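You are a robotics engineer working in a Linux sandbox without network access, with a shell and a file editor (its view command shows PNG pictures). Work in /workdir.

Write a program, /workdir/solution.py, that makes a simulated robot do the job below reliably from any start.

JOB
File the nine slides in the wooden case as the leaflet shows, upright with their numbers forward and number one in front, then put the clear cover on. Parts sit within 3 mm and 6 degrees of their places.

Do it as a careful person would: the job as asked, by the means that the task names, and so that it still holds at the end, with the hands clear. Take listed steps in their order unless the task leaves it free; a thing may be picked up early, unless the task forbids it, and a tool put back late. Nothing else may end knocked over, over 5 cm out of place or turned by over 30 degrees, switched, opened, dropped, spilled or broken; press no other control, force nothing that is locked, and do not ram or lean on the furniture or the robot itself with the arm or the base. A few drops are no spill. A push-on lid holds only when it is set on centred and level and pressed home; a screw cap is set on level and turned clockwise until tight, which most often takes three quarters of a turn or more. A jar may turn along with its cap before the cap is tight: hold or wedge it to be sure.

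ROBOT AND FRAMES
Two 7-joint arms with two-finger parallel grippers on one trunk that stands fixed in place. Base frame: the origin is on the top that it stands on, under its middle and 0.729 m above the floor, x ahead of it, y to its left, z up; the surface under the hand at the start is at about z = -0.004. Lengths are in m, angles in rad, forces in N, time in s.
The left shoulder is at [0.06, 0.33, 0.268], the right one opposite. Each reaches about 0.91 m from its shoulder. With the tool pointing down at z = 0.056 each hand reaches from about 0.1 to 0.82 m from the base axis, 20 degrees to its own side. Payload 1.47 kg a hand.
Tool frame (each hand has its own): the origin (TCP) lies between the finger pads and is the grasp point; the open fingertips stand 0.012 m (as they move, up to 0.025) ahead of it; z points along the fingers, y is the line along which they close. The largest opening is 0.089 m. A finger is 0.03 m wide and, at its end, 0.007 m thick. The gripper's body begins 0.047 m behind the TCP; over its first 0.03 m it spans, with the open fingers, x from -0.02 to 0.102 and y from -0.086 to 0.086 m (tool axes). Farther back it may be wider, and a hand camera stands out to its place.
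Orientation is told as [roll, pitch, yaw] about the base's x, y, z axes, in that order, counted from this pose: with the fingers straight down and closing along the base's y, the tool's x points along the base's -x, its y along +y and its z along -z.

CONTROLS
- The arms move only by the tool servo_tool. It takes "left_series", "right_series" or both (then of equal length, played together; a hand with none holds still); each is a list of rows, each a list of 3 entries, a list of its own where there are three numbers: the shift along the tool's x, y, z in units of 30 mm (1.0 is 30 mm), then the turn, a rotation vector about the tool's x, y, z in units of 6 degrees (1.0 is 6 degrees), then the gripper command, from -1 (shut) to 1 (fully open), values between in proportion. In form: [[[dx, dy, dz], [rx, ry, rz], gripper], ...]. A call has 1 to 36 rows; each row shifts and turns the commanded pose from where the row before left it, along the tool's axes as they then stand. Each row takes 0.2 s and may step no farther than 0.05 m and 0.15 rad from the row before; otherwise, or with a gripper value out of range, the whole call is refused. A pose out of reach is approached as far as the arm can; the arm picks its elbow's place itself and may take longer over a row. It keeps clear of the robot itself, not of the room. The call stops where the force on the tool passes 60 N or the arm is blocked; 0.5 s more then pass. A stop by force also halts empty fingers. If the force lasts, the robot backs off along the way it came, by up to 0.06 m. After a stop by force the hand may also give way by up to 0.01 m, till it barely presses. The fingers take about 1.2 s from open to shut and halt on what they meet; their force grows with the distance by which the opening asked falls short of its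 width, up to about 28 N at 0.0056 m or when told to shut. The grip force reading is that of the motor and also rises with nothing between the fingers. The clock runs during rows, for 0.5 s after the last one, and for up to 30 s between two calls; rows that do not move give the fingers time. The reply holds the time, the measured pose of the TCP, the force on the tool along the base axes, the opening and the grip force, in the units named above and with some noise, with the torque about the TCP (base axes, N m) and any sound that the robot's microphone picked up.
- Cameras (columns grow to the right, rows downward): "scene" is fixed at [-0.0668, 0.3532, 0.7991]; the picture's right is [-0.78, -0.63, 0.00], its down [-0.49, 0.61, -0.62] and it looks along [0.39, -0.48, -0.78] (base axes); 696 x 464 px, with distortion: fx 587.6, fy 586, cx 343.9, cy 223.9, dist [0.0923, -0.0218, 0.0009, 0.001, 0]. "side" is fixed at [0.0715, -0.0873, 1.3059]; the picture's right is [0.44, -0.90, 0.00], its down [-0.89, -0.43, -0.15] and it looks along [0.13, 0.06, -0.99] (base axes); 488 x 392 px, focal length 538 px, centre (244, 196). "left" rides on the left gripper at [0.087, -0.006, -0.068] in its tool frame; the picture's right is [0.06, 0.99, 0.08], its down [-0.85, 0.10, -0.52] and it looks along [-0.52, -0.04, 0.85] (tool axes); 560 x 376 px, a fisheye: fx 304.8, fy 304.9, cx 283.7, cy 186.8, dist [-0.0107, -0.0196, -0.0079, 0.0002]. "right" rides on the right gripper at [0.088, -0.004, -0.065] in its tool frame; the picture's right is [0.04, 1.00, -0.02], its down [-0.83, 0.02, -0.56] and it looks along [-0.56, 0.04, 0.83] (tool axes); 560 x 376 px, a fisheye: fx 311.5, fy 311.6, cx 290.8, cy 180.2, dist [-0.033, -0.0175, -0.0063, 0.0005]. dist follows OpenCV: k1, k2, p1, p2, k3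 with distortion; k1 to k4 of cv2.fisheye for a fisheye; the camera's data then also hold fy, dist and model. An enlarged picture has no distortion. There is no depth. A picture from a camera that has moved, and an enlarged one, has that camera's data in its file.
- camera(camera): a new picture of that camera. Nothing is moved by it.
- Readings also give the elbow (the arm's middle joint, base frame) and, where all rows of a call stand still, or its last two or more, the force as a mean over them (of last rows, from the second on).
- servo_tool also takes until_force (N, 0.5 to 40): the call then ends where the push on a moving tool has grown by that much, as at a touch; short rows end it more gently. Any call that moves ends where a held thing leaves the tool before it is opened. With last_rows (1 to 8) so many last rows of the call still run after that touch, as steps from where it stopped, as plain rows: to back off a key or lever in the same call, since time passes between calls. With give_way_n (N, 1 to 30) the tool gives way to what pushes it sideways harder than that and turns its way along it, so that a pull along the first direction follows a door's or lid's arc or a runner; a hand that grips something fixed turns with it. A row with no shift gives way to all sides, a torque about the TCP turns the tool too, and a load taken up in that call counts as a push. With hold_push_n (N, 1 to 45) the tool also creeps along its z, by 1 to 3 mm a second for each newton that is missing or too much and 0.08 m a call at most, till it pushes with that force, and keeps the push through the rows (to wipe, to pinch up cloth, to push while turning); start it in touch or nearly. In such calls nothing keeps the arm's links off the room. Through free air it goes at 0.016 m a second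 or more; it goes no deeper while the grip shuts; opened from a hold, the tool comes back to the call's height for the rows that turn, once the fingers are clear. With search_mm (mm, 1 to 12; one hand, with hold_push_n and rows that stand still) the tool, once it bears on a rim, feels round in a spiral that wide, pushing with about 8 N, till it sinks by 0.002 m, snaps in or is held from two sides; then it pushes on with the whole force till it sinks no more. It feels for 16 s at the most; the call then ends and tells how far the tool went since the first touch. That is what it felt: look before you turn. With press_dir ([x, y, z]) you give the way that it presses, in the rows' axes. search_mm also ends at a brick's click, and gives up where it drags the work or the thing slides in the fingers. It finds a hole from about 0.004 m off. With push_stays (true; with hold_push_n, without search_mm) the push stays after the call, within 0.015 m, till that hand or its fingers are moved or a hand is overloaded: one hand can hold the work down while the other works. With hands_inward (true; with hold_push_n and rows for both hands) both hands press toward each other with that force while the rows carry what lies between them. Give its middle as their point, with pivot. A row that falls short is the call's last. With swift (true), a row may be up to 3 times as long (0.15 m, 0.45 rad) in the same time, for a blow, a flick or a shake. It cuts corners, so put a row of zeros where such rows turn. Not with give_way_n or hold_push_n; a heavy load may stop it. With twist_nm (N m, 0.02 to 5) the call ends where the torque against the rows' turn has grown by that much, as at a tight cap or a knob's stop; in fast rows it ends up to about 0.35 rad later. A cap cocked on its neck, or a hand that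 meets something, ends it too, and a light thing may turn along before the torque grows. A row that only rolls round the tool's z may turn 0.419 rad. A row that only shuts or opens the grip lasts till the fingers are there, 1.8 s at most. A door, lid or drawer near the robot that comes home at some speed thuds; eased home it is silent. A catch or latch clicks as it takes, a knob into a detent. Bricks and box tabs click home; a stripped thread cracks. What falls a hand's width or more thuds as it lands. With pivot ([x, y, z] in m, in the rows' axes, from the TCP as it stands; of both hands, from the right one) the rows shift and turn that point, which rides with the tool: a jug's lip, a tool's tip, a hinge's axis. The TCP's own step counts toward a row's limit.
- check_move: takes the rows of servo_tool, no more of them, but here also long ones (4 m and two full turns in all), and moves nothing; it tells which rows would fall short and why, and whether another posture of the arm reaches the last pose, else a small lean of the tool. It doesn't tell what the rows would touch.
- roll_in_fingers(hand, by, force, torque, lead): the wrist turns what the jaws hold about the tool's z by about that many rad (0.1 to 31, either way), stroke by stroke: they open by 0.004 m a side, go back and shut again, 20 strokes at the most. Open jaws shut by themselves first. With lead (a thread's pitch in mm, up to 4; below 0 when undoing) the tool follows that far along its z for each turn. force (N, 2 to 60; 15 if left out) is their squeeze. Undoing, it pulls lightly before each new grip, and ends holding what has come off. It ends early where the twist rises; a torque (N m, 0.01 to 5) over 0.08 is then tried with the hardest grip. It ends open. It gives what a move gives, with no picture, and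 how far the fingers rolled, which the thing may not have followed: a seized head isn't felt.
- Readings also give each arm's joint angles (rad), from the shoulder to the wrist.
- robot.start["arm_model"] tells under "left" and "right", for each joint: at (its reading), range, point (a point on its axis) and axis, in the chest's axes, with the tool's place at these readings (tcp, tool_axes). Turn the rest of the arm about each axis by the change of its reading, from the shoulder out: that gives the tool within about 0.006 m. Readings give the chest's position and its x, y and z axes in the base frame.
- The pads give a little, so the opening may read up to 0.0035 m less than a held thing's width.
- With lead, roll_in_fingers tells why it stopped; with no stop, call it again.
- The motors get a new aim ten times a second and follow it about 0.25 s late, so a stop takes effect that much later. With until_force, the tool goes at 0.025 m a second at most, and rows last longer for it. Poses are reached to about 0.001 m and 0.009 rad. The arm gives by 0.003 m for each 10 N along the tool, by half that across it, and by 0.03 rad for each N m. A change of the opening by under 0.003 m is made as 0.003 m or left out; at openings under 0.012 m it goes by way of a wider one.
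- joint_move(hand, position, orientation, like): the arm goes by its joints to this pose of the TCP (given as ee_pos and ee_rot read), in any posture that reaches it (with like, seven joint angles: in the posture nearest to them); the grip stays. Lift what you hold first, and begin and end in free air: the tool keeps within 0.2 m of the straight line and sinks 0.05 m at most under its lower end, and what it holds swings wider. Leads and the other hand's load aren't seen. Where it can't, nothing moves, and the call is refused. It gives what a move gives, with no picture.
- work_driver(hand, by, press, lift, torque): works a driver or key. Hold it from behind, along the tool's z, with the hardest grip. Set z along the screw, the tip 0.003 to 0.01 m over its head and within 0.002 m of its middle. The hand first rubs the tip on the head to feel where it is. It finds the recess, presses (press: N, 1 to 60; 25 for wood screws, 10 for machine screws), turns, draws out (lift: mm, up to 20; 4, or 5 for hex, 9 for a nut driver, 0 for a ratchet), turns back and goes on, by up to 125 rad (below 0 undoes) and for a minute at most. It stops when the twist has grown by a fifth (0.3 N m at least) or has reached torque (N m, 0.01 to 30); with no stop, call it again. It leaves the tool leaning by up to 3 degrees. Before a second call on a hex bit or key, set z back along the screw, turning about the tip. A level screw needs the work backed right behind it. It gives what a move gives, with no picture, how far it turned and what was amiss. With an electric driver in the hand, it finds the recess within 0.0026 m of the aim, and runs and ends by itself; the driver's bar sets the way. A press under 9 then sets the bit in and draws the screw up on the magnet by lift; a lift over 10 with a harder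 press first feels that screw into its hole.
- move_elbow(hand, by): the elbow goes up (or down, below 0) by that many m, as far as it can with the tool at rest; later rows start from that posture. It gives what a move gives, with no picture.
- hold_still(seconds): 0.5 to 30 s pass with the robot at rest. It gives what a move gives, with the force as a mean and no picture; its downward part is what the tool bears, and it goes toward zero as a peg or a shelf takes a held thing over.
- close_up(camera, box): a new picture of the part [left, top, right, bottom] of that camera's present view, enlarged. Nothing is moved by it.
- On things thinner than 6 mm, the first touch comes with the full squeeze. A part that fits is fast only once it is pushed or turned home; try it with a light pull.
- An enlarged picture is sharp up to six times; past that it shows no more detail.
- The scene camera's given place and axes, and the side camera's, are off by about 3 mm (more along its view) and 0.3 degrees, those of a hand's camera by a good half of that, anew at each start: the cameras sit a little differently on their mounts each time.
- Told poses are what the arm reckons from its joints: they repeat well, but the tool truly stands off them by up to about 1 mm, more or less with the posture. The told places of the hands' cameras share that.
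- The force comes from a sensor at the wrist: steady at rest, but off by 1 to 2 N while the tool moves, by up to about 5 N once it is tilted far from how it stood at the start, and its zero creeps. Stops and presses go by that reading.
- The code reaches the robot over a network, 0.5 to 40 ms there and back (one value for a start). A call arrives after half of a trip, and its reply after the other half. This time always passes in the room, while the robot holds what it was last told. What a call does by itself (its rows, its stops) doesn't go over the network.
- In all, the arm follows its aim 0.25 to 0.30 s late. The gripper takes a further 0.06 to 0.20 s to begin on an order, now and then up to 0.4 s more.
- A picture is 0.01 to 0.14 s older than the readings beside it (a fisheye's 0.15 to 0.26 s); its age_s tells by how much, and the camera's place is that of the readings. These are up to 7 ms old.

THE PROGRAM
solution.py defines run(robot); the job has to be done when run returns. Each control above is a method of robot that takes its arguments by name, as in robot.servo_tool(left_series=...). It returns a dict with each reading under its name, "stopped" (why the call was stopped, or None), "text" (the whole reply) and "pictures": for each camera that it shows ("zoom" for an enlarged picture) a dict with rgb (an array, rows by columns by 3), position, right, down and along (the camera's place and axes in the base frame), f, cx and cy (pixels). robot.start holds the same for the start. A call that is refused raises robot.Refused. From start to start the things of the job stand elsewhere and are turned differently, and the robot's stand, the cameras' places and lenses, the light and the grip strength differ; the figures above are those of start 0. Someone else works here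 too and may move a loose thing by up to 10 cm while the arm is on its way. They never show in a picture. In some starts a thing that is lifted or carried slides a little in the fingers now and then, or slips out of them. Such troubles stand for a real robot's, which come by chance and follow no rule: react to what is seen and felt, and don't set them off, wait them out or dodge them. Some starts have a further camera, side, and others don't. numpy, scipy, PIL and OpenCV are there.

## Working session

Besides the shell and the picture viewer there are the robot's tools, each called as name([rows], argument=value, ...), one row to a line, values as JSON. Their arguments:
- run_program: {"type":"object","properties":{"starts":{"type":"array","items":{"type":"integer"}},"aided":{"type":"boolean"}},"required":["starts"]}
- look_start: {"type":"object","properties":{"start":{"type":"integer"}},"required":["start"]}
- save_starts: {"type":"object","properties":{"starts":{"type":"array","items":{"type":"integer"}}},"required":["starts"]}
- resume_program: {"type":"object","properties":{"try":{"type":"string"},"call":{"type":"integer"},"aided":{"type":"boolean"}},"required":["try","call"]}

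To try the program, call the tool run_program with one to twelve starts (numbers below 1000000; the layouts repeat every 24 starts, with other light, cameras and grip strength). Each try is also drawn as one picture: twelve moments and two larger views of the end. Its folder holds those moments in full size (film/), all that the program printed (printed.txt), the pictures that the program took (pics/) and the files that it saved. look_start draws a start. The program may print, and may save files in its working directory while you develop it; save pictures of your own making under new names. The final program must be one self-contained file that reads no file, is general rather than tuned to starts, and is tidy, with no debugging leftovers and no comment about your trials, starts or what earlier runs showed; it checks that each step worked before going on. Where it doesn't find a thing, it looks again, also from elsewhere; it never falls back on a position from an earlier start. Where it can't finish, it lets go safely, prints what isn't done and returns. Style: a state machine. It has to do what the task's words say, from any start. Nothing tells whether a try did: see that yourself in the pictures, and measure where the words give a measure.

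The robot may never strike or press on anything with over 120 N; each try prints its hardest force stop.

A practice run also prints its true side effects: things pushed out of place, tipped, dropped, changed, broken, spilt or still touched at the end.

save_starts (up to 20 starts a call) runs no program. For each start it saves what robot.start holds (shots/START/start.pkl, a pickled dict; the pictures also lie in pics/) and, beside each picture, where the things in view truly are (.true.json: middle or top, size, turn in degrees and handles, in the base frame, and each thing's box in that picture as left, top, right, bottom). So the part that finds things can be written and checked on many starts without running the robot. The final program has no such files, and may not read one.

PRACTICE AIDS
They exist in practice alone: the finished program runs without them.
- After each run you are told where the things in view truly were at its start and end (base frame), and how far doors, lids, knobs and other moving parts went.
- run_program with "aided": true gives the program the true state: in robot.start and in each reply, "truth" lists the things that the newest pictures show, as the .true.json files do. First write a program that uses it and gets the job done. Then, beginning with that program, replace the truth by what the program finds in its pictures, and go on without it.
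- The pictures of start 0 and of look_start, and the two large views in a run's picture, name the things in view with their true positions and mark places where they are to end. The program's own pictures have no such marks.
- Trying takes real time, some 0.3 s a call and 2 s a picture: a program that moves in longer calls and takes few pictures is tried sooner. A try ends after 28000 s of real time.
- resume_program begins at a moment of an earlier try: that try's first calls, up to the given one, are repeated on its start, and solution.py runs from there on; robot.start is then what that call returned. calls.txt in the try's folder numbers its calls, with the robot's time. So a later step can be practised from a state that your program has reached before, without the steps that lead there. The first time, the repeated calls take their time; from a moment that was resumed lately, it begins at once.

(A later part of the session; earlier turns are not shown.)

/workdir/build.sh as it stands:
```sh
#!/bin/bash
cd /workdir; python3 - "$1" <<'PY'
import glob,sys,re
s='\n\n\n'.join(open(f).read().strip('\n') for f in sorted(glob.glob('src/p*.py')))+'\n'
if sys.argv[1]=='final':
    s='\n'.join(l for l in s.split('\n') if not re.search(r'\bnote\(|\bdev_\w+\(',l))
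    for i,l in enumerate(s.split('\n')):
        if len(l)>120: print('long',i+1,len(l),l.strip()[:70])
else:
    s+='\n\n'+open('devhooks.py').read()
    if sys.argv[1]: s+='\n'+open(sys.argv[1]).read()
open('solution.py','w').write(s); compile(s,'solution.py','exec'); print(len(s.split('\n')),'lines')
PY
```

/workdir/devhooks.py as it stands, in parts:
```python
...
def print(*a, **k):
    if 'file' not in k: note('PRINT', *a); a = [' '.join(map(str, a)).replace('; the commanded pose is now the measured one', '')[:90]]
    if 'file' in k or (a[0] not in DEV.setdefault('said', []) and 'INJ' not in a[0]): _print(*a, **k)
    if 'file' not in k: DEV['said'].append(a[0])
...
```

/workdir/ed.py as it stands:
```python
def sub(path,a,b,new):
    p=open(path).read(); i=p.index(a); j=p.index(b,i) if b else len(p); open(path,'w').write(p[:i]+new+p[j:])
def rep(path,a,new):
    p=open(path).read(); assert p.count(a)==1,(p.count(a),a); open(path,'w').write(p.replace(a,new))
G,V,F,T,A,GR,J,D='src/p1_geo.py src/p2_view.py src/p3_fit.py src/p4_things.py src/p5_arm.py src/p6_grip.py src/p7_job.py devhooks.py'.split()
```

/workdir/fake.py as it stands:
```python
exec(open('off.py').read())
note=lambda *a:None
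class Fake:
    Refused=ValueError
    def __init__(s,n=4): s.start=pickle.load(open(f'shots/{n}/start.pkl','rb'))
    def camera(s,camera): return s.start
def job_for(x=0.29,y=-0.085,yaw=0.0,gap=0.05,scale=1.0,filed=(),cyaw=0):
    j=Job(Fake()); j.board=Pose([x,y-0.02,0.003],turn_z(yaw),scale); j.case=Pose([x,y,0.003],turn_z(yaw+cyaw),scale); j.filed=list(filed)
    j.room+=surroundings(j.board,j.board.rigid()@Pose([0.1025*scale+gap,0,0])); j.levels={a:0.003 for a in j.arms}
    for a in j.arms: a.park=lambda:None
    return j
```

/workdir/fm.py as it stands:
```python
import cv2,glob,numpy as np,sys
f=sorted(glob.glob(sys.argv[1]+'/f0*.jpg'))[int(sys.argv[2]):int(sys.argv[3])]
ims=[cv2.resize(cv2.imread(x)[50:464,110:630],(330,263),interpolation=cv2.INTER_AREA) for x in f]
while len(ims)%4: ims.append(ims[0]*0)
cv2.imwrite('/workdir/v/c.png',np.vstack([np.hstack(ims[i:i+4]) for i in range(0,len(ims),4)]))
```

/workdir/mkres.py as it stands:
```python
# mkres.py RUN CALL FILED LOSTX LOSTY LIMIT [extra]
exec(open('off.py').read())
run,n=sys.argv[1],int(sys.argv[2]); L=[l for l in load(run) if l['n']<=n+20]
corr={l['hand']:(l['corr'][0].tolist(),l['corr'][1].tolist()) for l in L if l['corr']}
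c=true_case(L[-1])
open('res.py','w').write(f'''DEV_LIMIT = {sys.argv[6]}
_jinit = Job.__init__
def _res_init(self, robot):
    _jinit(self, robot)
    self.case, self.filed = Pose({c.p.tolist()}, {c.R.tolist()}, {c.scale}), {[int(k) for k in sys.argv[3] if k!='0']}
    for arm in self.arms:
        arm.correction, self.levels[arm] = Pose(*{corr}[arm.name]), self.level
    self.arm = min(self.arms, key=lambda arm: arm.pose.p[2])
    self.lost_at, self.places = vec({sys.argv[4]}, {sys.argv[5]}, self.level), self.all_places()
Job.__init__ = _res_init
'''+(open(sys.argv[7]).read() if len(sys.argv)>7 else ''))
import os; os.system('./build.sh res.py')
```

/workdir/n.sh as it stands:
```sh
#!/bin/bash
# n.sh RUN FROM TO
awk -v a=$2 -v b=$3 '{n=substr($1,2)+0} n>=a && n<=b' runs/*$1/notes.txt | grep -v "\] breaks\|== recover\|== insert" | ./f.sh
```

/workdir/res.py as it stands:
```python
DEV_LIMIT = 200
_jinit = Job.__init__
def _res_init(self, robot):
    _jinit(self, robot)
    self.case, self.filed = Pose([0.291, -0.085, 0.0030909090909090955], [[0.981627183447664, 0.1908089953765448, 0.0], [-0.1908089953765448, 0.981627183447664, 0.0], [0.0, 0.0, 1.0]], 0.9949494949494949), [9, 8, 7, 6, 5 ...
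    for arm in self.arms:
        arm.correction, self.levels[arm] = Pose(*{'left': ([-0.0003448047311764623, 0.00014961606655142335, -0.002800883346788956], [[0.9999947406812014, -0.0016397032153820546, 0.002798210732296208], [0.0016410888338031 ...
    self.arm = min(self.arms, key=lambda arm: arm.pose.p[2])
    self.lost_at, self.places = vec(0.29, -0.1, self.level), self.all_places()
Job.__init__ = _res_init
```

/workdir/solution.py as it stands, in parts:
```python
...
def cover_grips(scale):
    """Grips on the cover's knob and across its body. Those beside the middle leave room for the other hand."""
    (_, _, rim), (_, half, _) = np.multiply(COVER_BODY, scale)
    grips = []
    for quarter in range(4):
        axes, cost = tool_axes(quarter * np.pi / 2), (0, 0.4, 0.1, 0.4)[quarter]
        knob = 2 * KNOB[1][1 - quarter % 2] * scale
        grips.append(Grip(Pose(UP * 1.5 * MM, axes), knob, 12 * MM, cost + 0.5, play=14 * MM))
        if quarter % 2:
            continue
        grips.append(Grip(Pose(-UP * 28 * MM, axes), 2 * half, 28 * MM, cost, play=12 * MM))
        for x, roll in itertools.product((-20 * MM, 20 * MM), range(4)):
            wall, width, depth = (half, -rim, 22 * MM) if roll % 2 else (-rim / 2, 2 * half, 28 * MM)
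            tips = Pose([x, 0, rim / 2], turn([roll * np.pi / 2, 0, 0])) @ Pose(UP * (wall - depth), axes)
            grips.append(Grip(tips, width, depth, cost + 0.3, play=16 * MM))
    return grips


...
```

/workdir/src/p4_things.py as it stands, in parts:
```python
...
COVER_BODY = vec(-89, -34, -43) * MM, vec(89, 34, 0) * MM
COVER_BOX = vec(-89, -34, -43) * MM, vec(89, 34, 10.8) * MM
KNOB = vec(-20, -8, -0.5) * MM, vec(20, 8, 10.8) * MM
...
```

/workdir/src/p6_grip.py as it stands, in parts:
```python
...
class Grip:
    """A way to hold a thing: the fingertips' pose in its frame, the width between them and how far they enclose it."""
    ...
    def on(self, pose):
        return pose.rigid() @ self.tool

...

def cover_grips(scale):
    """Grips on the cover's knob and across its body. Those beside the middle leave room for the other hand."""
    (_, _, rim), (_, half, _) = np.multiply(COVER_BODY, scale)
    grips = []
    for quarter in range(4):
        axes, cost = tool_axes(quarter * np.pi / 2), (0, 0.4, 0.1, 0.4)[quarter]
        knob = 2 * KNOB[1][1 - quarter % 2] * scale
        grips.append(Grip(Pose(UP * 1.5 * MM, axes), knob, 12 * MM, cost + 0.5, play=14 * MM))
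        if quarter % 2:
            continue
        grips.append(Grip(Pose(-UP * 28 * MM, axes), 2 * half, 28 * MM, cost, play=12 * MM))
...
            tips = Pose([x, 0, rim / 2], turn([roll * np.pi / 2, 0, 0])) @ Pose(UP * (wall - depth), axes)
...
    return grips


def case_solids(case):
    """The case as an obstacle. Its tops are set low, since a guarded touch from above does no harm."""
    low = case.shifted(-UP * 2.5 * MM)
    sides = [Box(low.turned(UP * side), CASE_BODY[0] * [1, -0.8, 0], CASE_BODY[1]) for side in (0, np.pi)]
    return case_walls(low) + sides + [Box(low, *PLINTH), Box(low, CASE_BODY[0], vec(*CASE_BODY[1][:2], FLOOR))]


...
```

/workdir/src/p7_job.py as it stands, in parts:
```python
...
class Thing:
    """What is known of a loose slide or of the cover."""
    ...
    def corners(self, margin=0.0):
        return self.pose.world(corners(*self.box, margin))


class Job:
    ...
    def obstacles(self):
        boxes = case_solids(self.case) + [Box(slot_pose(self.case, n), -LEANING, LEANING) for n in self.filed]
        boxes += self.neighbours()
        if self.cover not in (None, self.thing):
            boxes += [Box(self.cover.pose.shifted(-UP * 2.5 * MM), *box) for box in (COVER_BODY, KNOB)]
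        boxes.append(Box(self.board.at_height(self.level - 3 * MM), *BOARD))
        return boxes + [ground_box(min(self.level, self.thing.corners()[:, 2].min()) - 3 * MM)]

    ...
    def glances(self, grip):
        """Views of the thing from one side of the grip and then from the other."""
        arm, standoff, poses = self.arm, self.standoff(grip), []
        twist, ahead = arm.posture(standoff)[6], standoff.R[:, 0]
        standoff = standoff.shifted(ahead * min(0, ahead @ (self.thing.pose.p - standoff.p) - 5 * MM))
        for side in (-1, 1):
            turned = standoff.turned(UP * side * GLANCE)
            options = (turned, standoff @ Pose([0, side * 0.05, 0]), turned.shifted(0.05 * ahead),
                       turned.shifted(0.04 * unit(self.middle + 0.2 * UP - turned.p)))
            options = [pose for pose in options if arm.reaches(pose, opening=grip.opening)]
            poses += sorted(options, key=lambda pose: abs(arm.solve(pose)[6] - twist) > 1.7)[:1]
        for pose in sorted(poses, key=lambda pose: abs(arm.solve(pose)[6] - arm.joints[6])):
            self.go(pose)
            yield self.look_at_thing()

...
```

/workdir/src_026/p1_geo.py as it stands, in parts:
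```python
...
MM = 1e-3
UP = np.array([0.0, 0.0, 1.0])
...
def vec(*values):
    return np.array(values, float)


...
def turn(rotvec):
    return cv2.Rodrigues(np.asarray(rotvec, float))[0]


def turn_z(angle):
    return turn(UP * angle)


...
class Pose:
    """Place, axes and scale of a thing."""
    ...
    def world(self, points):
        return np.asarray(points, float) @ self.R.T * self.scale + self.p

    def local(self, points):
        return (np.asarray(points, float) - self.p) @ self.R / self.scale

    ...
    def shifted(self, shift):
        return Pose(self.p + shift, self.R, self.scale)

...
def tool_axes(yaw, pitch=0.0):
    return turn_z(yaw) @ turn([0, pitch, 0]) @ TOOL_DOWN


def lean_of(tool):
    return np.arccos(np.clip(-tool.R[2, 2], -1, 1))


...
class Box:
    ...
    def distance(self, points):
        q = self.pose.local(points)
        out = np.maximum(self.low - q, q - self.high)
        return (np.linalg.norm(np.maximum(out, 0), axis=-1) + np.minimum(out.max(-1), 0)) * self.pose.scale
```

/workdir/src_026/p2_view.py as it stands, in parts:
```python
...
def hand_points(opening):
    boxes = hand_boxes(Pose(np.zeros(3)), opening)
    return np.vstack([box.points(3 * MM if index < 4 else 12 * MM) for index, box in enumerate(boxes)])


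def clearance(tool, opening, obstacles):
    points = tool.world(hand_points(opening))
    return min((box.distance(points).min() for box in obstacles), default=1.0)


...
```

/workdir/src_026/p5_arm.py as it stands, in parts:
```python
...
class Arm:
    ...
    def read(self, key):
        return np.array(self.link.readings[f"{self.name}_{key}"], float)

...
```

View /workdir/runs/037_start4/film.png

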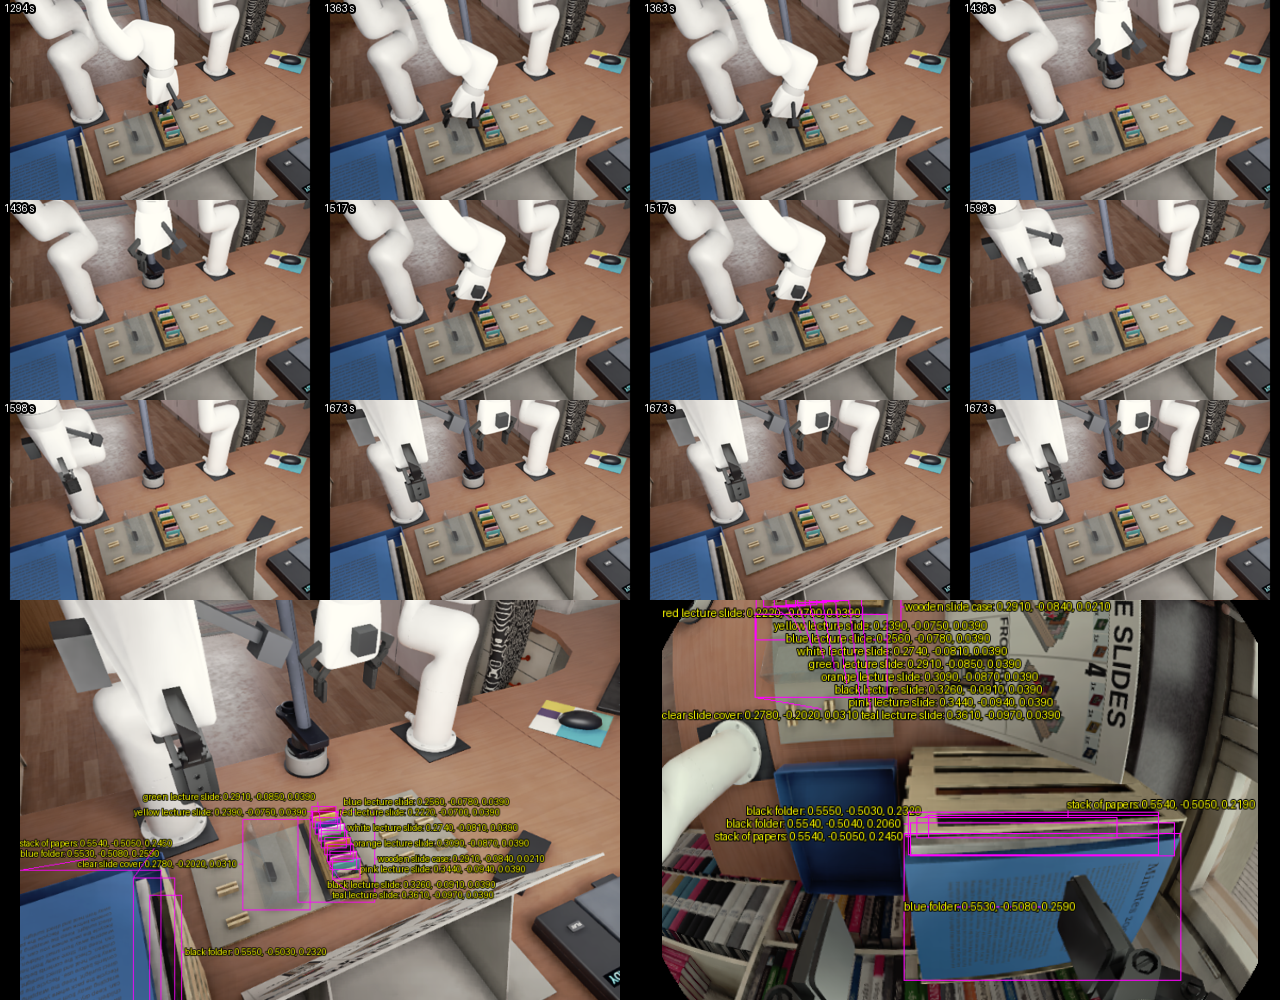

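```bash
cd /workdir && cat ed.py && python3 - <<'EOF'
exec(open('ed.py').read())
rep(GR,'''        for x, roll in itertools.product((-20 * MM, 20 * MM), range(4)):
            wall, width, depth = (half, -rim, 22 * MM) if roll % 2 else (-rim / 2, 2 * half, 28 * MM)
            tips = Pose([x, 0, rim / 2], turn([roll * np.pi / 2, 0, 0])) @ Pose(UP * (wall - depth), axes)
            grips.append(Grip(tips, width, depth, cost + 0.3, play=16 * MM))
''','''        for x, roll, depth in itertools.product((-20 * MM, 20 * MM), range(4), (25 * MM, 16 * MM)):
            wall, width = (half, -rim) if roll % 2 else (-rim / 2, 2 * half)
            tips = Pose([x, 0, rim / 2], turn([roll * np.pi / 2, 0, 0])) @ Pose(UP * (wall - depth), axes)
            grips.append(Grip(tips, width, depth, cost + 0.8 - 20 * depth, play=16 * MM))
''')
EOF
cat t23.py; timeout 500 python3 t23.py 2>&1 | tail -20 | cut -c1-200; cat film_hook.py; python3 mkres.py 026_start4 871 987654321 0.29 -0.1 160
```

```text
def sub(path,a,b,new):
    p=open(path).read(); i=p.index(a); j=p.index(b,i) if b else len(p); open(path,'w').write(p[:i]+new+p[j:])
def rep(path,a,new):
    p=open(path).read(); assert p.count(a)==1,(p.count(a),a); open(path,'w').write(p.replace(a,new))
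G,V,F,T,A,GR,J,D='src/p1_geo.py src/p2_view.py src/p3_fit.py src/p4_things.py src/p5_arm.py src/p6_grip.py src/p7_job.py devhooks.py'.split()
exec(open('fake.py').read())
rng=np.random.default_rng(1)
for k in range(16):
    j=job_for(rng.uniform(0.26,0.32),rng.uniform(-0.12,0.06),rng.uniform(-0.1,0.1),rng.uniform(0.03,0.08),rng.uniform(0.95,1),range(1,10),rng.uniform(-0.2,0.2))
    roll=rng.choice([155,205,90,-90]); dy=rng.choice([-0.12,-0.12,0.12])
    p=Pose(j.case.p+[0,dy,0],turn_z(j.case.yaw+rng.uniform(-0.2,0.2))@turn([np.radians(roll),0,0]),j.case.scale)
    p=p.shifted(UP*(j.level+(0.008 if dy>0 else 0)-min(p.world(corners(*b))[:,2].min() for b in (COVER_BODY,KNOB))))
    j.thing=j.cover=Thing(p,knob_outline,COVER_BOX); t0=time.time(); out=[]
    try:
        j.grip=j.plan_grip(cover_grips(j.case.scale), lambda arm, grip: 0 if j.cover_seat(arm, grip) else 5)
        out.append((j.arm.name,round(clearance(j.planned,j.grip.opening,j.obstacles())*1e3)))
        while not j.cover_seat(j.arm,j.grip):
            g,pose=j.plan_meeting(); j.arm,j.grip,j.cover.pose=j.other,g,pose; j.hand_overs+=1; out.append((round(g.width*1e3),round(g.tool.p[0]*1e3),pose.p.round(2).tolist()))
    except Trouble as e: out.append(e)
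    print(roll,dy,out,'%.0fs'%(time.time()-t0))
205 0.12 [('left', -1), (42, -20, [0.33, 0.05, 0.21]), (66, 20, [0.33, 0.05, 0.22])] 1s
155 -0.12 [('right', -1), (42, 20, [0.33, -0.05, 0.21]), (66, -20, [0.33, -0.05, 0.22])] 1s
205 -0.12 [('right', 17), (42, 20, [0.33, -0.05, 0.21]), (67, -20, [0.33, -0.05, 0.22])] 1s
205 -0.12 [('right', 15), (41, 20, [0.33, 0.01, 0.21]), (65, -20, [0.33, 0.01, 0.22])] 1s
-90 -0.12 [('right', 38), Trouble('the other hand cannot take it')] 0s
90 -0.12 [('right', 30), Trouble('the other hand cannot take it')] 0s
205 -0.12 [('right', 16), (41, 20, [0.33, 0.03, 0.21]), (65, -20, [0.33, 0.03, 0.22])] 1s
-90 -0.12 [('right', 40), Trouble('the other hand cannot take it')] 1s
-90 -0.12 [('right', 39), Trouble('the other hand cannot take it')] 1s
-90 0.12 [('left', 24), Trouble('the other hand cannot take it')] 1s
-90 0.12 [('left', 31), Trouble('the other hand cannot take it')] 1s
90 -0.12 [('right', 29), Trouble('the other hand cannot take it')] 1s
-90 0.12 [('left', 29), Trouble('the other hand cannot take it')] 0s
155 -0.12 [('right', -1), (43, 20, [0.33, -0.05, 0.21]), (68, -20, [0.33, -0.05, 0.22])] 1s
205 -0.12 [('right', 16), (42, 20, [0.33, 0.02, 0.21]), (66, -20, [0.33, 0.02, 0.22])] 1s
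155 -0.12 [('right', -2), (42, 20, [0.33, 0.03, 0.21]), (66, -20, [0.33, 0.03, 0.22])] 1s
_lc = Link.call
def _filming(self, control, **kw):
    r = _lc(self, control, **kw)
    if DEV['tag'] in ('hand_over', 'put_cover') and control in ('servo_tool', 'joint_move'):
        im = self.robot.camera(camera='scene')['pictures']['scene']['rgb'][..., ::-1].copy()
        cv2.putText(im, '%d %s' % (DEV['n'], control[0]), (125, 90), 0, 1, (0, 0, 255), 3)
        cv2.imwrite('f%04d.jpg' % DEV['n'], im)
    return r
Link.call = _filming
2004 lines
```

```bash
cd /workdir && cat > t24.py <<'EOF'
exec(open('fake.py').read())
j=job_for(0.29,-0.085,0.0,0.05,0.99,range(1,10),0.0)
for roll,dy in ((155,-0.117),(205,0.12)):
    p=Pose(j.case.p+[0,dy,0],turn_z(j.case.yaw)@turn([np.radians(roll),0,0]),j.case.scale)
    p=p.shifted(UP*(j.level+(0.008 if dy>0 else 0)-min(p.world(corners(*b))[:,2].min() for b in (COVER_BODY,KNOB))))
    j.thing=j.cover=Thing(p,knob_outline,COVER_BOX); obs=j.obstacles()
    for g in cover_grips(j.case.scale):
        t=g.on(p)
        if lean_of(t)<0.9:
            c=[clearance(t,g.opening,[o]) for o in obs]; k=int(np.argmin(c))
            pts=t.world(hand_points(g.opening)); q=pts[np.argmin(obs[k].distance(pts))]
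            print(roll,round(g.depth*1e3),round(g.width*1e3),round(lean_of(t),2),round(c[k]*1e3,1),k,len(obs),(t.local(q)*1e3).round(),(j.case.local(q)*1e3).round())
EOF
python3 t24.py; grep -n "def hand_boxes" -A32 src/p5_arm.py; grep -n "COVER_BODY =\|KNOB =\|COVER_BOX =" src/*.py
```

```text
155 25 67 0.44 -2.0 10 28 [ 16.  75. -41.] [-36. -16.  54.]
155 16 67 0.44 -2.0 10 28 [ 16.  75. -32.] [-36. -16.  53.]
155 25 67 0.44 -2.0 14 28 [-16.  75. -41.] [ 36. -16.  54.]
155 16 67 0.44 -2.0 14 28 [-16.  75. -32.] [ 36. -16.  53.]
155 25 67 0.44 -2.0 10 28 [-16. -75. -41.] [-36. -16.  54.]
155 16 67 0.44 -2.0 10 28 [-16. -75. -32.] [-36. -16.  53.]
155 25 67 0.44 -2.0 14 28 [ 16. -75. -41.] [ 36. -16.  54.]
155 16 67 0.44 -2.0 14 28 [ 16. -75. -32.] [ 36. -16.  53.]
205 25 67 0.44 -2.0 10 28 [ 16. -75. -32.] [-36.  23.  53.]
205 16 67 0.44 -2.0 10 28 [ 16. -87. -32.] [-36.   9.  56.]
205 25 67 0.44 -2.0 14 28 [-16. -75. -32.] [36. 23. 53.]
205 16 67 0.44 -2.0 14 28 [-16. -87. -32.] [36.  9. 56.]
205 25 67 0.44 -2.0 10 28 [-16.  75. -32.] [-36.  23.  53.]
205 16 67 0.44 -2.0 10 28 [-16.  87. -32.] [-36.   9.  56.]
205 25 67 0.44 -2.0 14 28 [ 16.  75. -32.] [36. 23. 53.]
205 16 67 0.44 -2.0 14 28 [ 16.  87. -32.] [36.  9. 56.]
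src/p4_things.py:24:COVER_BODY = vec(-89, -34, -43) * MM, vec(89, 34, 0) * MM
src/p4_things.py:25:COVER_BOX = vec(-89, -34, -43) * MM, vec(89, 34, 10.8) * MM
src/p4_things.py:26:KNOB = vec(-20, -8, -0.5) * MM, vec(20, 8, 10.8) * MM
```

```bash
cd /workdir && python3 - <<'EOF'
exec(open('ed.py').read())
sub(GR,'def cover_grips(scale):','def case_solids','''def cover_grips(scale):
    """Grips on the cover's knob, across its body and on a wall. Those beside the middle leave room for two hands."""
    (_, _, rim), (_, half, _) = np.multiply(COVER_BODY, scale)
    grips = []
    for quarter in range(4):
        axes, cost = tool_axes(quarter * np.pi / 2), (0, 0.4, 0.1, 0.4)[quarter]
        knob = 2 * KNOB[1][1 - quarter % 2] * scale
        grips.append(Grip(Pose(UP * 1.5 * MM, axes), knob, 12 * MM, cost + 0.5, play=14 * MM))
        if quarter % 2:
            continue
        grips.append(Grip(Pose(-UP * 28 * MM, axes), 2 * half, 28 * MM, cost, play=12 * MM))
        for x, roll in itertools.product((-20 * MM, 20 * MM), (-1, 0, 1)):
            wall, width, depth = (half, -rim, 22 * MM) if roll else (-rim / 2, 2 * half, 28 * MM)
            tips = Pose([x, 0, rim / 2], turn([roll * np.pi / 2, 0, 0])) @ Pose(UP * (wall - depth), axes)
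            grips.append(Grip(tips, width, depth, cost + 0.3, play=16 * MM))
        for y in (MM - half, half - MM):
            tips = Pose([0, y, rim + 20 * MM], turn([np.pi, 0, 0]) @ axes)
            grips.append(Grip(tips, 2 * MM, 20 * MM, cost + 0.3, play=24 * MM))
    return grips


''')
EOF
./build.sh; timeout 500 python3 t23.py 2>&1 | tail -20 | cut -c1-200; python3 mkres.py 026_start4 871 987654321 0.29 -0.1 160 film_hook.py
```

```text
1996 lines
205 0.12 [('left', 35), (42, -20, [0.33, 0.05, 0.21]), (66, 20, [0.33, 0.05, 0.22])] 0s
155 -0.12 [('right', 39), (42, -20, [0.33, -0.05, 0.21]), (66, 20, [0.33, -0.05, 0.22])] 0s
205 -0.12 [('right', 42), (42, -20, [0.33, -0.05, 0.21]), (67, 20, [0.33, -0.05, 0.22])] 0s
205 -0.12 [('right', 11), (41, -20, [0.33, 0.01, 0.21]), (65, 20, [0.33, 0.01, 0.22])] 0s
-90 -0.12 [('right', 41), (65, 20, [0.33, 0.02, 0.22])] 0s
90 -0.12 [('right', 31), (67, 20, [0.33, 0.03, 0.22])] 0s
205 -0.12 [('right', 41), (41, -20, [0.33, 0.03, 0.21]), (65, 20, [0.33, 0.03, 0.22])] 0s
-90 -0.12 [('right', 42), (66, 20, [0.33, 0.04, 0.22])] 0s
-90 -0.12 [('right', 42), (67, 20, [0.33, -0.05, 0.22])] 0s
-90 0.12 [('left', 24), (67, 20, [0.33, -0.04, 0.22])] 0s
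-90 0.12 [('left', 31), (67, 20, [0.33, -0.05, 0.22])] 0s
90 -0.12 [('right', 29), (66, 20, [0.33, -0.05, 0.22])] 0s
-90 0.12 [('left', 29), (67, 20, [0.33, -0.01, 0.22])] 0s
155 -0.12 [('right', 38), (43, -20, [0.33, -0.05, 0.21]), (68, 20, [0.33, -0.05, 0.22])] 0s
205 -0.12 [('right', 41), (42, -20, [0.33, 0.02, 0.21]), (66, 20, [0.33, 0.02, 0.22])] 0s
155 -0.12 [('right', 40), (42, -20, [0.33, 0.03, 0.21]), (66, 20, [0.33, 0.03, 0.22])] 0s
2016 lines
```

resume_program(try="runs/026_start4", call=871, aided=true)

```text
start 4: the program ran to its end; ended at 1425 s after 110 calls; force stops 0; side effects: none; picture: runs/038_start4/film.png
truly, at the start (base frame, m): wooden slide case middle [0.291, -0.085, 0.021], turned -101.0 degrees; red lecture slide middle [0.374, 0.116, 0.028], turned -94.0 degrees; yellow lecture slide middle [0.229, 0.043, 0.028], turned 86.0 degrees; blue lecture slide middle [0.251, 0.126, 0.028], turned 70.0 degrees; white lecture slide middle [0.367, 0.032, 0.028], turned 86.0 degrees; green lecture slide middle [0.298, 0.038, 0.028], turned -94.0 degrees; orange lecture slide middle [0.304, 0.121, 0.028], turned 86.0 degrees; black lecture slide middle [0.357, -0.293, 0.028], turned 92.0 degrees; pink lecture slide middle [0.254, -0.301, 0.028], turned 83.0 degrees; teal lecture slide middle [0.191, -0.303, 0.028], turned 94.0 degrees; clear slide cover middle [0.29, -0.2, 0.03], turned 92.0 degrees; blue folder middle [0.553, -0.508, 0.259], turned -93.0 degrees; stack of papers middle [0.554, -0.505, 0.245], turned -94.0 degrees; black folder middle [0.555, -0.503, 0.232], turned -94.0 degrees; stack of papers middle [0.554, -0.505, 0.219], turned -95.0 degrees; black folder middle [0.554, -0.504, 0.206], turned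 -94.0 degrees
truly, at the end (base frame, m): wooden slide case middle [0.291, -0.085, 0.021], turned -101.0 degrees; red lecture slide middle [0.222, -0.071, 0.039], turned -101.0 degrees; yellow lecture slide middle [0.239, -0.075, 0.039], turned -101.0 degrees; blue lecture slide middle [0.257, -0.078, 0.039], turned -101.0 degrees; white lecture slide middle [0.274, -0.082, 0.039], turned -101.0 degrees; green lecture slide middle [0.291, -0.085, 0.039], turned -101.0 degrees; orange lecture slide middle [0.309, -0.088, 0.039], turned -101.0 degrees; black lecture slide middle [0.327, -0.091, 0.039], turned -101.0 degrees; pink lecture slide middle [0.345, -0.095, 0.039], turned -101.0 degrees; teal lecture slide middle [0.361, -0.098, 0.039], turned -101.0 degrees; clear slide cover middle [0.292, -0.085, 0.056], turned -101.0 degrees; blue folder middle [0.553, -0.508, 0.259], turned -93.0 degrees; stack of papers middle [0.554, -0.505, 0.245], turned -94.0 degrees; black folder middle [0.555, -0.503, 0.232], turned -94.0 degrees; stack of papers middle [0.554, -0.505, 0.219], turned -95.0 degrees; black folder middle [0.554, -0.504, 0.206], turned -94.0 degrees
truly, parts that move: radio aerial tip slides from 0 (shut) to 170 (open) mm: 0 at the start, 0 to 0 on the way, 0 at the end; radio aerial turns from 0 (shut) to 115 (open) degrees: -0 at the start, -0 to -0 on the way, -0 at the end; radio tuning dial turns from 0 (shut) to 280 (open) degrees: 35 at the start, 35 to 35 on the way, 35 at the end
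filed [9, 8, 7, 6, 5, 4, 3, 2, 1] covered True calls 76
```

```bash
cd /workdir && ./n.sh 038_start4 9 215 | grep -v "\] slide\|\] board\|case too\|views" | cut -c1-200 | head -40; python3 fm.py runs/038_start4 30 66; python3 mkres.py 019_start10 884 987654321 0.277 -0.234 160
```

```text
[21] == take_cover t=1329 right
[21] plan right 5.946 room 41.921 135.663 w 0.002 [ 0. 32.83 -47.2 ] lean 0.435 yaw -0.142
[26] at grip [ 0.03 -0.31 -0.57] [-0.1 0. 0.4] 0.648
[27] shut 0.003 [ 0.1 -0.2 0.4]
[28] == put_cover t=1348 right
[28] == hand_over t=1348 right
[28] meeting [ 0.33 -0.05 0.21] 0.043 [-20. -35.41 -21.39] [ 1.04 -0.78 -0.69 2.82 0.4 0.64 -2.99] [ 1.17 -0.42 -0.3 2.6 0.88 0.47 -2.99]
[37] at grip [ 0.37 -0.92 0.29] [ 0.1 -0.2 0.2] 1.036
[38] shut 0.042 [-0.2 0.4 0.1]
[42] == put_cover t=1371 left
[42] == hand_over t=1371 left
[42] meeting [ 0.33 -0.05 0.22] 0.068 [20. 0. -8.92] [ 0.68 -0.32 0. 2.56 1.1 0.66 -0.15] [ 0.61 -0.54 0. 2.77 1.08 0.72 -0.18]
[51] at grip [-0.31 -0.46 0.12] [ 0.2 -0.2 0. ] 0.57
[52] shut 0.068 [ 0.2 -0.9 -0.4]
[56] == put_cover t=1397 right
[59] held hover w 0.0680 err(-0.2 0.4 -0.6 | 0.3) tilt 0.2/1
[61] stop in row 13 (right hand): touch
[62] stop in row 3 (right hand): touch
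[62] on [ 0.02 -0.26 -0.43] [-0.7 0.8 0.3]
[65] plan right 0.15 room 13.96 103.283 w 0.068 [ 0. 0. -8.92] lean 0.0 yaw 2.954
[74] fit [0.93, 0.91, 0.85] 0.898 seen 1.0 err(0.9 0.0 -142.2 | 0.7) tilt 0.5/1
[74] cover off [-0.07 0.02 1.07] [5.48 7.36 7.34]
[74] == finish t=1420 right
[74] == put_back t=1420 right
2007 lines
```

View /workdir/v/c.png

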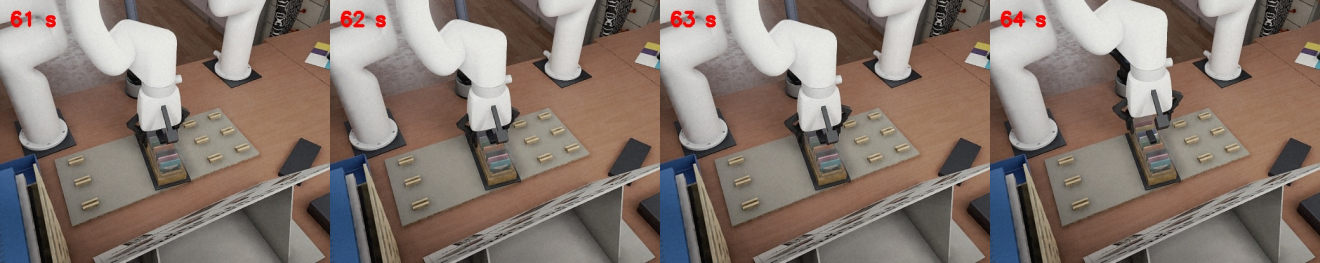

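resume_program(try="runs/019_start10", call=884, aided=true)

```text
start 10: the program ran to its end; ended at 1642 s after 80 calls; force stops 0; side effects: none; picture: runs/039_start10/film.png
truly, at the start (base frame, m): wooden slide case middle [0.29, -0.081, 0.021], turned -96.0 degrees; red lecture slide middle [0.251, -0.311, 0.028], turned 85.0 degrees; yellow lecture slide middle [0.317, -0.283, 0.028], turned -82.0 degrees; blue lecture slide middle [0.249, 0.023, 0.028], turned -95.0 degrees; white lecture slide middle [0.362, 0.093, 0.028], turned 90.0 degrees; green lecture slide middle [0.285, 0.103, 0.028], turned -105.0 degrees; orange lecture slide middle [0.313, 0.031, 0.028], turned -91.0 degrees; black lecture slide middle [0.218, -0.291, 0.028], turned 85.0 degrees; pink lecture slide middle [0.256, 0.098, 0.028], turned 83.0 degrees; teal lecture slide middle [0.366, 0.011, 0.028], turned 84.0 degrees; clear slide cover middle [0.288, -0.198, 0.03], turned 99.0 degrees; lecture slide leaflet middle [0.531, -0.169, 0.131], turned -93.0 degrees; blue folder middle [0.541, -0.547, 0.259], turned -95.0 degrees; stack of papers middle [0.541, -0.545, 0.246], turned -95.0 degrees; black folder middle [0.543, -0.543, 0.233], turned -96.0 degrees; stack of papers middle [0.541, -0.544, 0.219], turned -97.0 degrees
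truly, at the end (base frame, m): wooden slide case middle [0.29, -0.081, 0.021], turned -96.0 degrees; red lecture slide middle [0.222, -0.074, 0.039], turned -96.0 degrees; yellow lecture slide middle [0.239, -0.075, 0.039], turned -96.0 degrees; blue lecture slide middle [0.256, -0.078, 0.039], turned -96.0 degrees; white lecture slide middle [0.273, -0.08, 0.039], turned -96.0 degrees; green lecture slide middle [0.29, -0.08, 0.039], turned -96.0 degrees; orange lecture slide middle [0.307, -0.083, 0.039], turned -96.0 degrees; black lecture slide middle [0.324, -0.084, 0.039], turned -96.0 degrees; pink lecture slide middle [0.34, -0.086, 0.039], turned -96.0 degrees; teal lecture slide middle [0.358, -0.088, 0.039], turned -96.0 degrees; clear slide cover middle [0.29, -0.081, 0.055], turned 85.0 degrees; blue folder middle [0.541, -0.547, 0.259], turned -95.0 degrees; stack of papers middle [0.541, -0.545, 0.246], turned -95.0 degrees; black folder middle [0.543, -0.543, 0.233], turned -96.0 degrees; stack of papers middle [0.541, -0.544, 0.219], turned -97.0 degrees; black folder middle [0.541, -0.543, 0.206], turned -96.0 degrees
truly, parts that move: radio aerial tip slides from 0 (shut) to 170 (open) mm: 0 at the start, 0 to 0 on the way, 0 at the end; radio aerial turns from 0 (shut) to 115 (open) degrees: -0 at the start, -0 to -0 on the way, -0 at the end; disc player play key slides from 0 (shut) to 2 (open) mm: -0 at the start, -0 to -0 on the way, -0 at the end; radio tuning dial turns from 0 (shut) to 280 (open) degrees: 35 at the start, 35 to 35 on the way, 35 at the end
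filed [9, 8, 7, 6, 5, 4, 3, 2, 1] covered True calls 80
```

```bash
cd /workdir && ./n.sh 039_start10 9 215 | grep "plan\|shut\|hover\|stop" | cut -c1-140; python3 - <<'EOF'
exec(open('ed.py').read())
rep(GR,'''        for y in (MM - half, half - MM):
            tips = Pose([0, y, rim + 20 * MM], turn([np.pi, 0, 0]) @ axes)
            grips.append(Grip(tips, 2 * MM, 20 * MM, cost + 0.3, play=24 * MM))''','''        for side in (-1, 1):
            tips = Pose([0, side * (half - COVER_WALL / 2), rim + 20 * MM], turn([np.pi, 0, 0]) @ axes)
            grips.append(Grip(tips, COVER_WALL, 20 * MM, cost + 0.3, play=24 * MM))''')
rep(T,'''KNOB = vec(-20''','''COVER_WALL = 3 * MM
KNOB = vec(-20''')
EOF
python3 mkres.py 019_start25 933 987654321 0.308 -0.145 160
```

```text
[21] plan right 6.06 room 40.178 43.293 w 0.002 [ 0. -31.28 -45.24] lean 0.434 yaw 2.959
[29] shut 0.003 [-0.5 -0.6 1.3]
[40] shut 0.04 [ 1.5 2.2 -0.2]
[54] shut 0.065 [-0.2 0.2 0.3]
[63] held hover w 0.0652 err(1.4 0.2 -1.2 | 0.3) tilt 0.3/1
[65] stop in row 13 (right hand): touch
[66] stop in row 3 (right hand): touch
[69] plan right 0.15 room 13.182 117.105 w 0.065 [ 0. 0. -8.17] lean 0.0 yaw -0.098
2008 lines
```

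resume_program(try="runs/019_start25", call=933, aided=true)

```text
start 25: the program ran to its end; ended at 1532 s after 74 calls; force stops 0; side effects: none; picture: runs/040_start25/film.png
truly, at the start (base frame, m): wooden slide case middle [0.296, -0.029, 0.02], turned -88.0 degrees; red lecture slide middle [0.282, 0.057, 0.026], turned -86.0 degrees; yellow lecture slide middle [0.304, 0.149, 0.026], turned -100.0 degrees; blue lecture slide middle [0.315, -0.247, 0.026], turned 87.0 degrees; white lecture slide middle [0.338, 0.165, 0.026], turned 93.0 degrees; green lecture slide middle [0.373, 0.076, 0.026], turned 98.0 degrees; orange lecture slide middle [0.239, 0.13, 0.026], turned -80.0 degrees; black lecture slide middle [0.238, 0.068, 0.026], turned 91.0 degrees; pink lecture slide middle [0.261, -0.239, 0.026], turned -86.0 degrees; teal lecture slide middle [0.37, -0.244, 0.026], turned 92.0 degrees; clear slide cover middle [0.306, -0.137, 0.028], turned 89.0 degrees; pocket diary middle [0.456, 0.29, 0.004], turned -162.0 degrees; lecture slide leaflet middle [0.533, -0.083, 0.129], turned -95.0 degrees; disc player play key middle [0.601, 0.209, 0.037], slid to -0.0 (shut 0.0, open 0.002); black folder middle [0.573, -0.46, 0.22], turned -90.0 degrees; blue folder middle [0.577, -0.465, 0.248], turned -89.0 degrees
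truly, at the end (base frame, m): wooden slide case middle [0.301, -0.024, 0.02], turned -86.0 degrees; red lecture slide middle [0.232, -0.029, 0.037], turned -86.0 degrees; yellow lecture slide middle [0.249, -0.028, 0.037], turned -86.0 degrees; blue lecture slide middle [0.266, -0.026, 0.037], turned -86.0 degrees; white lecture slide middle [0.284, -0.025, 0.037], turned -86.0 degrees; green lecture slide middle [0.301, -0.025, 0.037], turned -86.0 degrees; orange lecture slide middle [0.318, -0.024, 0.037], turned -86.0 degrees; black lecture slide middle [0.336, -0.022, 0.037], turned -86.0 degrees; pink lecture slide middle [0.353, -0.021, 0.037], turned -86.0 degrees; teal lecture slide middle [0.371, -0.02, 0.037], turned -86.0 degrees; clear slide cover middle [0.302, -0.024, 0.053], turned -86.0 degrees; blue folder middle [0.577, -0.465, 0.248], turned -89.0 degrees; stack of papers middle [0.577, -0.463, 0.233], turned -90.0 degrees; black folder middle [0.573, -0.46, 0.22], turned -90.0 degrees; stack of papers middle [0.571, -0.464, 0.206], turned -91.0 degrees; black folder middle [0.58, -0.462, 0.193], turned -90.0 degrees
truly, parts that move: disc player play key slides from 0 (shut) to 2 (open) mm: -0 at the start, -0 to -0 on the way, -0 at the end; radio tuning dial turns from 0 (shut) to 280 (open) degrees: 35 at the start, 35 to 35 on the way, 35 at the end; radio aerial tip slides from 0 (shut) to 170 (open) mm: 0 at the start, 0 to 0 on the way, 0 at the end; radio aerial turns from 0 (shut) to 115 (open) degrees: -0 at the start, -0 to -0 on the way, -0 at the end
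filed [9, 8, 7, 6, 5, 4, 3, 2, 1] covered True calls 74
```

```bash
cd /workdir && python3 mkres.py 013_start1 567 987654321 0.319 0.081 160
```

```text
2008 lines
```

resume_program(try="runs/013_start1", call=567, aided=true)

```text
start 1: the program ran to its end; ended at 859 s after 76 calls; force stops 0; side effects: none; picture: runs/041_start1/film.png
truly, at the start (base frame, m): wooden slide case middle [0.296, -0.029, 0.02], turned -88.0 degrees; red lecture slide middle [0.282, 0.057, 0.026], turned -86.0 degrees; yellow lecture slide middle [0.304, 0.149, 0.026], turned -100.0 degrees; blue lecture slide middle [0.315, -0.247, 0.026], turned 87.0 degrees; white lecture slide middle [0.338, 0.165, 0.026], turned 93.0 degrees; green lecture slide middle [0.373, 0.076, 0.026], turned 98.0 degrees; orange lecture slide middle [0.239, 0.13, 0.026], turned -80.0 degrees; black lecture slide middle [0.238, 0.068, 0.026], turned 91.0 degrees; pink lecture slide middle [0.261, -0.239, 0.026], turned -86.0 degrees; teal lecture slide middle [0.37, -0.244, 0.026], turned 92.0 degrees; clear slide cover middle [0.306, -0.137, 0.028], turned 89.0 degrees; lecture slide leaflet middle [0.533, -0.083, 0.129], turned -95.0 degrees; disc player play key middle [0.601, 0.209, 0.037], slid to -0.0 (shut 0.0, open 0.002); pocket diary middle [0.456, 0.29, 0.004], turned -162.0 degrees; black folder middle [0.573, -0.46, 0.22], turned -90.0 degrees; stack of papers middle [0.577, -0.463, 0.233], turned -90.0 degrees
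truly, at the end (base frame, m): wooden slide case middle [0.296, -0.029, 0.02], turned -88.0 degrees; red lecture slide middle [0.227, -0.031, 0.037], turned -88.0 degrees; yellow lecture slide middle [0.244, -0.03, 0.037], turned -88.0 degrees; blue lecture slide middle [0.261, -0.031, 0.037], turned -89.0 degrees; white lecture slide middle [0.279, -0.029, 0.037], turned -88.0 degrees; green lecture slide middle [0.296, -0.029, 0.037], turned -88.0 degrees; orange lecture slide middle [0.313, -0.029, 0.037], turned -88.0 degrees; black lecture slide middle [0.331, -0.028, 0.037], turned -88.0 degrees; pink lecture slide middle [0.348, -0.027, 0.037], turned -88.0 degrees; teal lecture slide middle [0.365, -0.027, 0.037], turned -88.0 degrees; clear slide cover middle [0.297, -0.029, 0.053], turned 92.0 degrees; blue folder middle [0.577, -0.465, 0.248], turned -89.0 degrees; stack of papers middle [0.577, -0.463, 0.233], turned -90.0 degrees; black folder middle [0.573, -0.46, 0.22], turned -90.0 degrees; stack of papers middle [0.571, -0.464, 0.206], turned -91.0 degrees; black folder middle [0.58, -0.462, 0.193], turned -90.0 degrees
truly, parts that move: disc player play key slides from 0 (shut) to 2 (open) mm: -0 at the start, -0 to -0 on the way, -0 at the end; radio aerial turns from 0 (shut) to 115 (open) degrees: -0 at the start, -0 to -0 on the way, -0 at the end; radio tuning dial turns from 0 (shut) to 280 (open) degrees: 35 at the start, 35 to 35 on the way, 35 at the end
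filed [9, 8, 7, 6, 5, 4, 3, 2, 1] covered True calls 76
```

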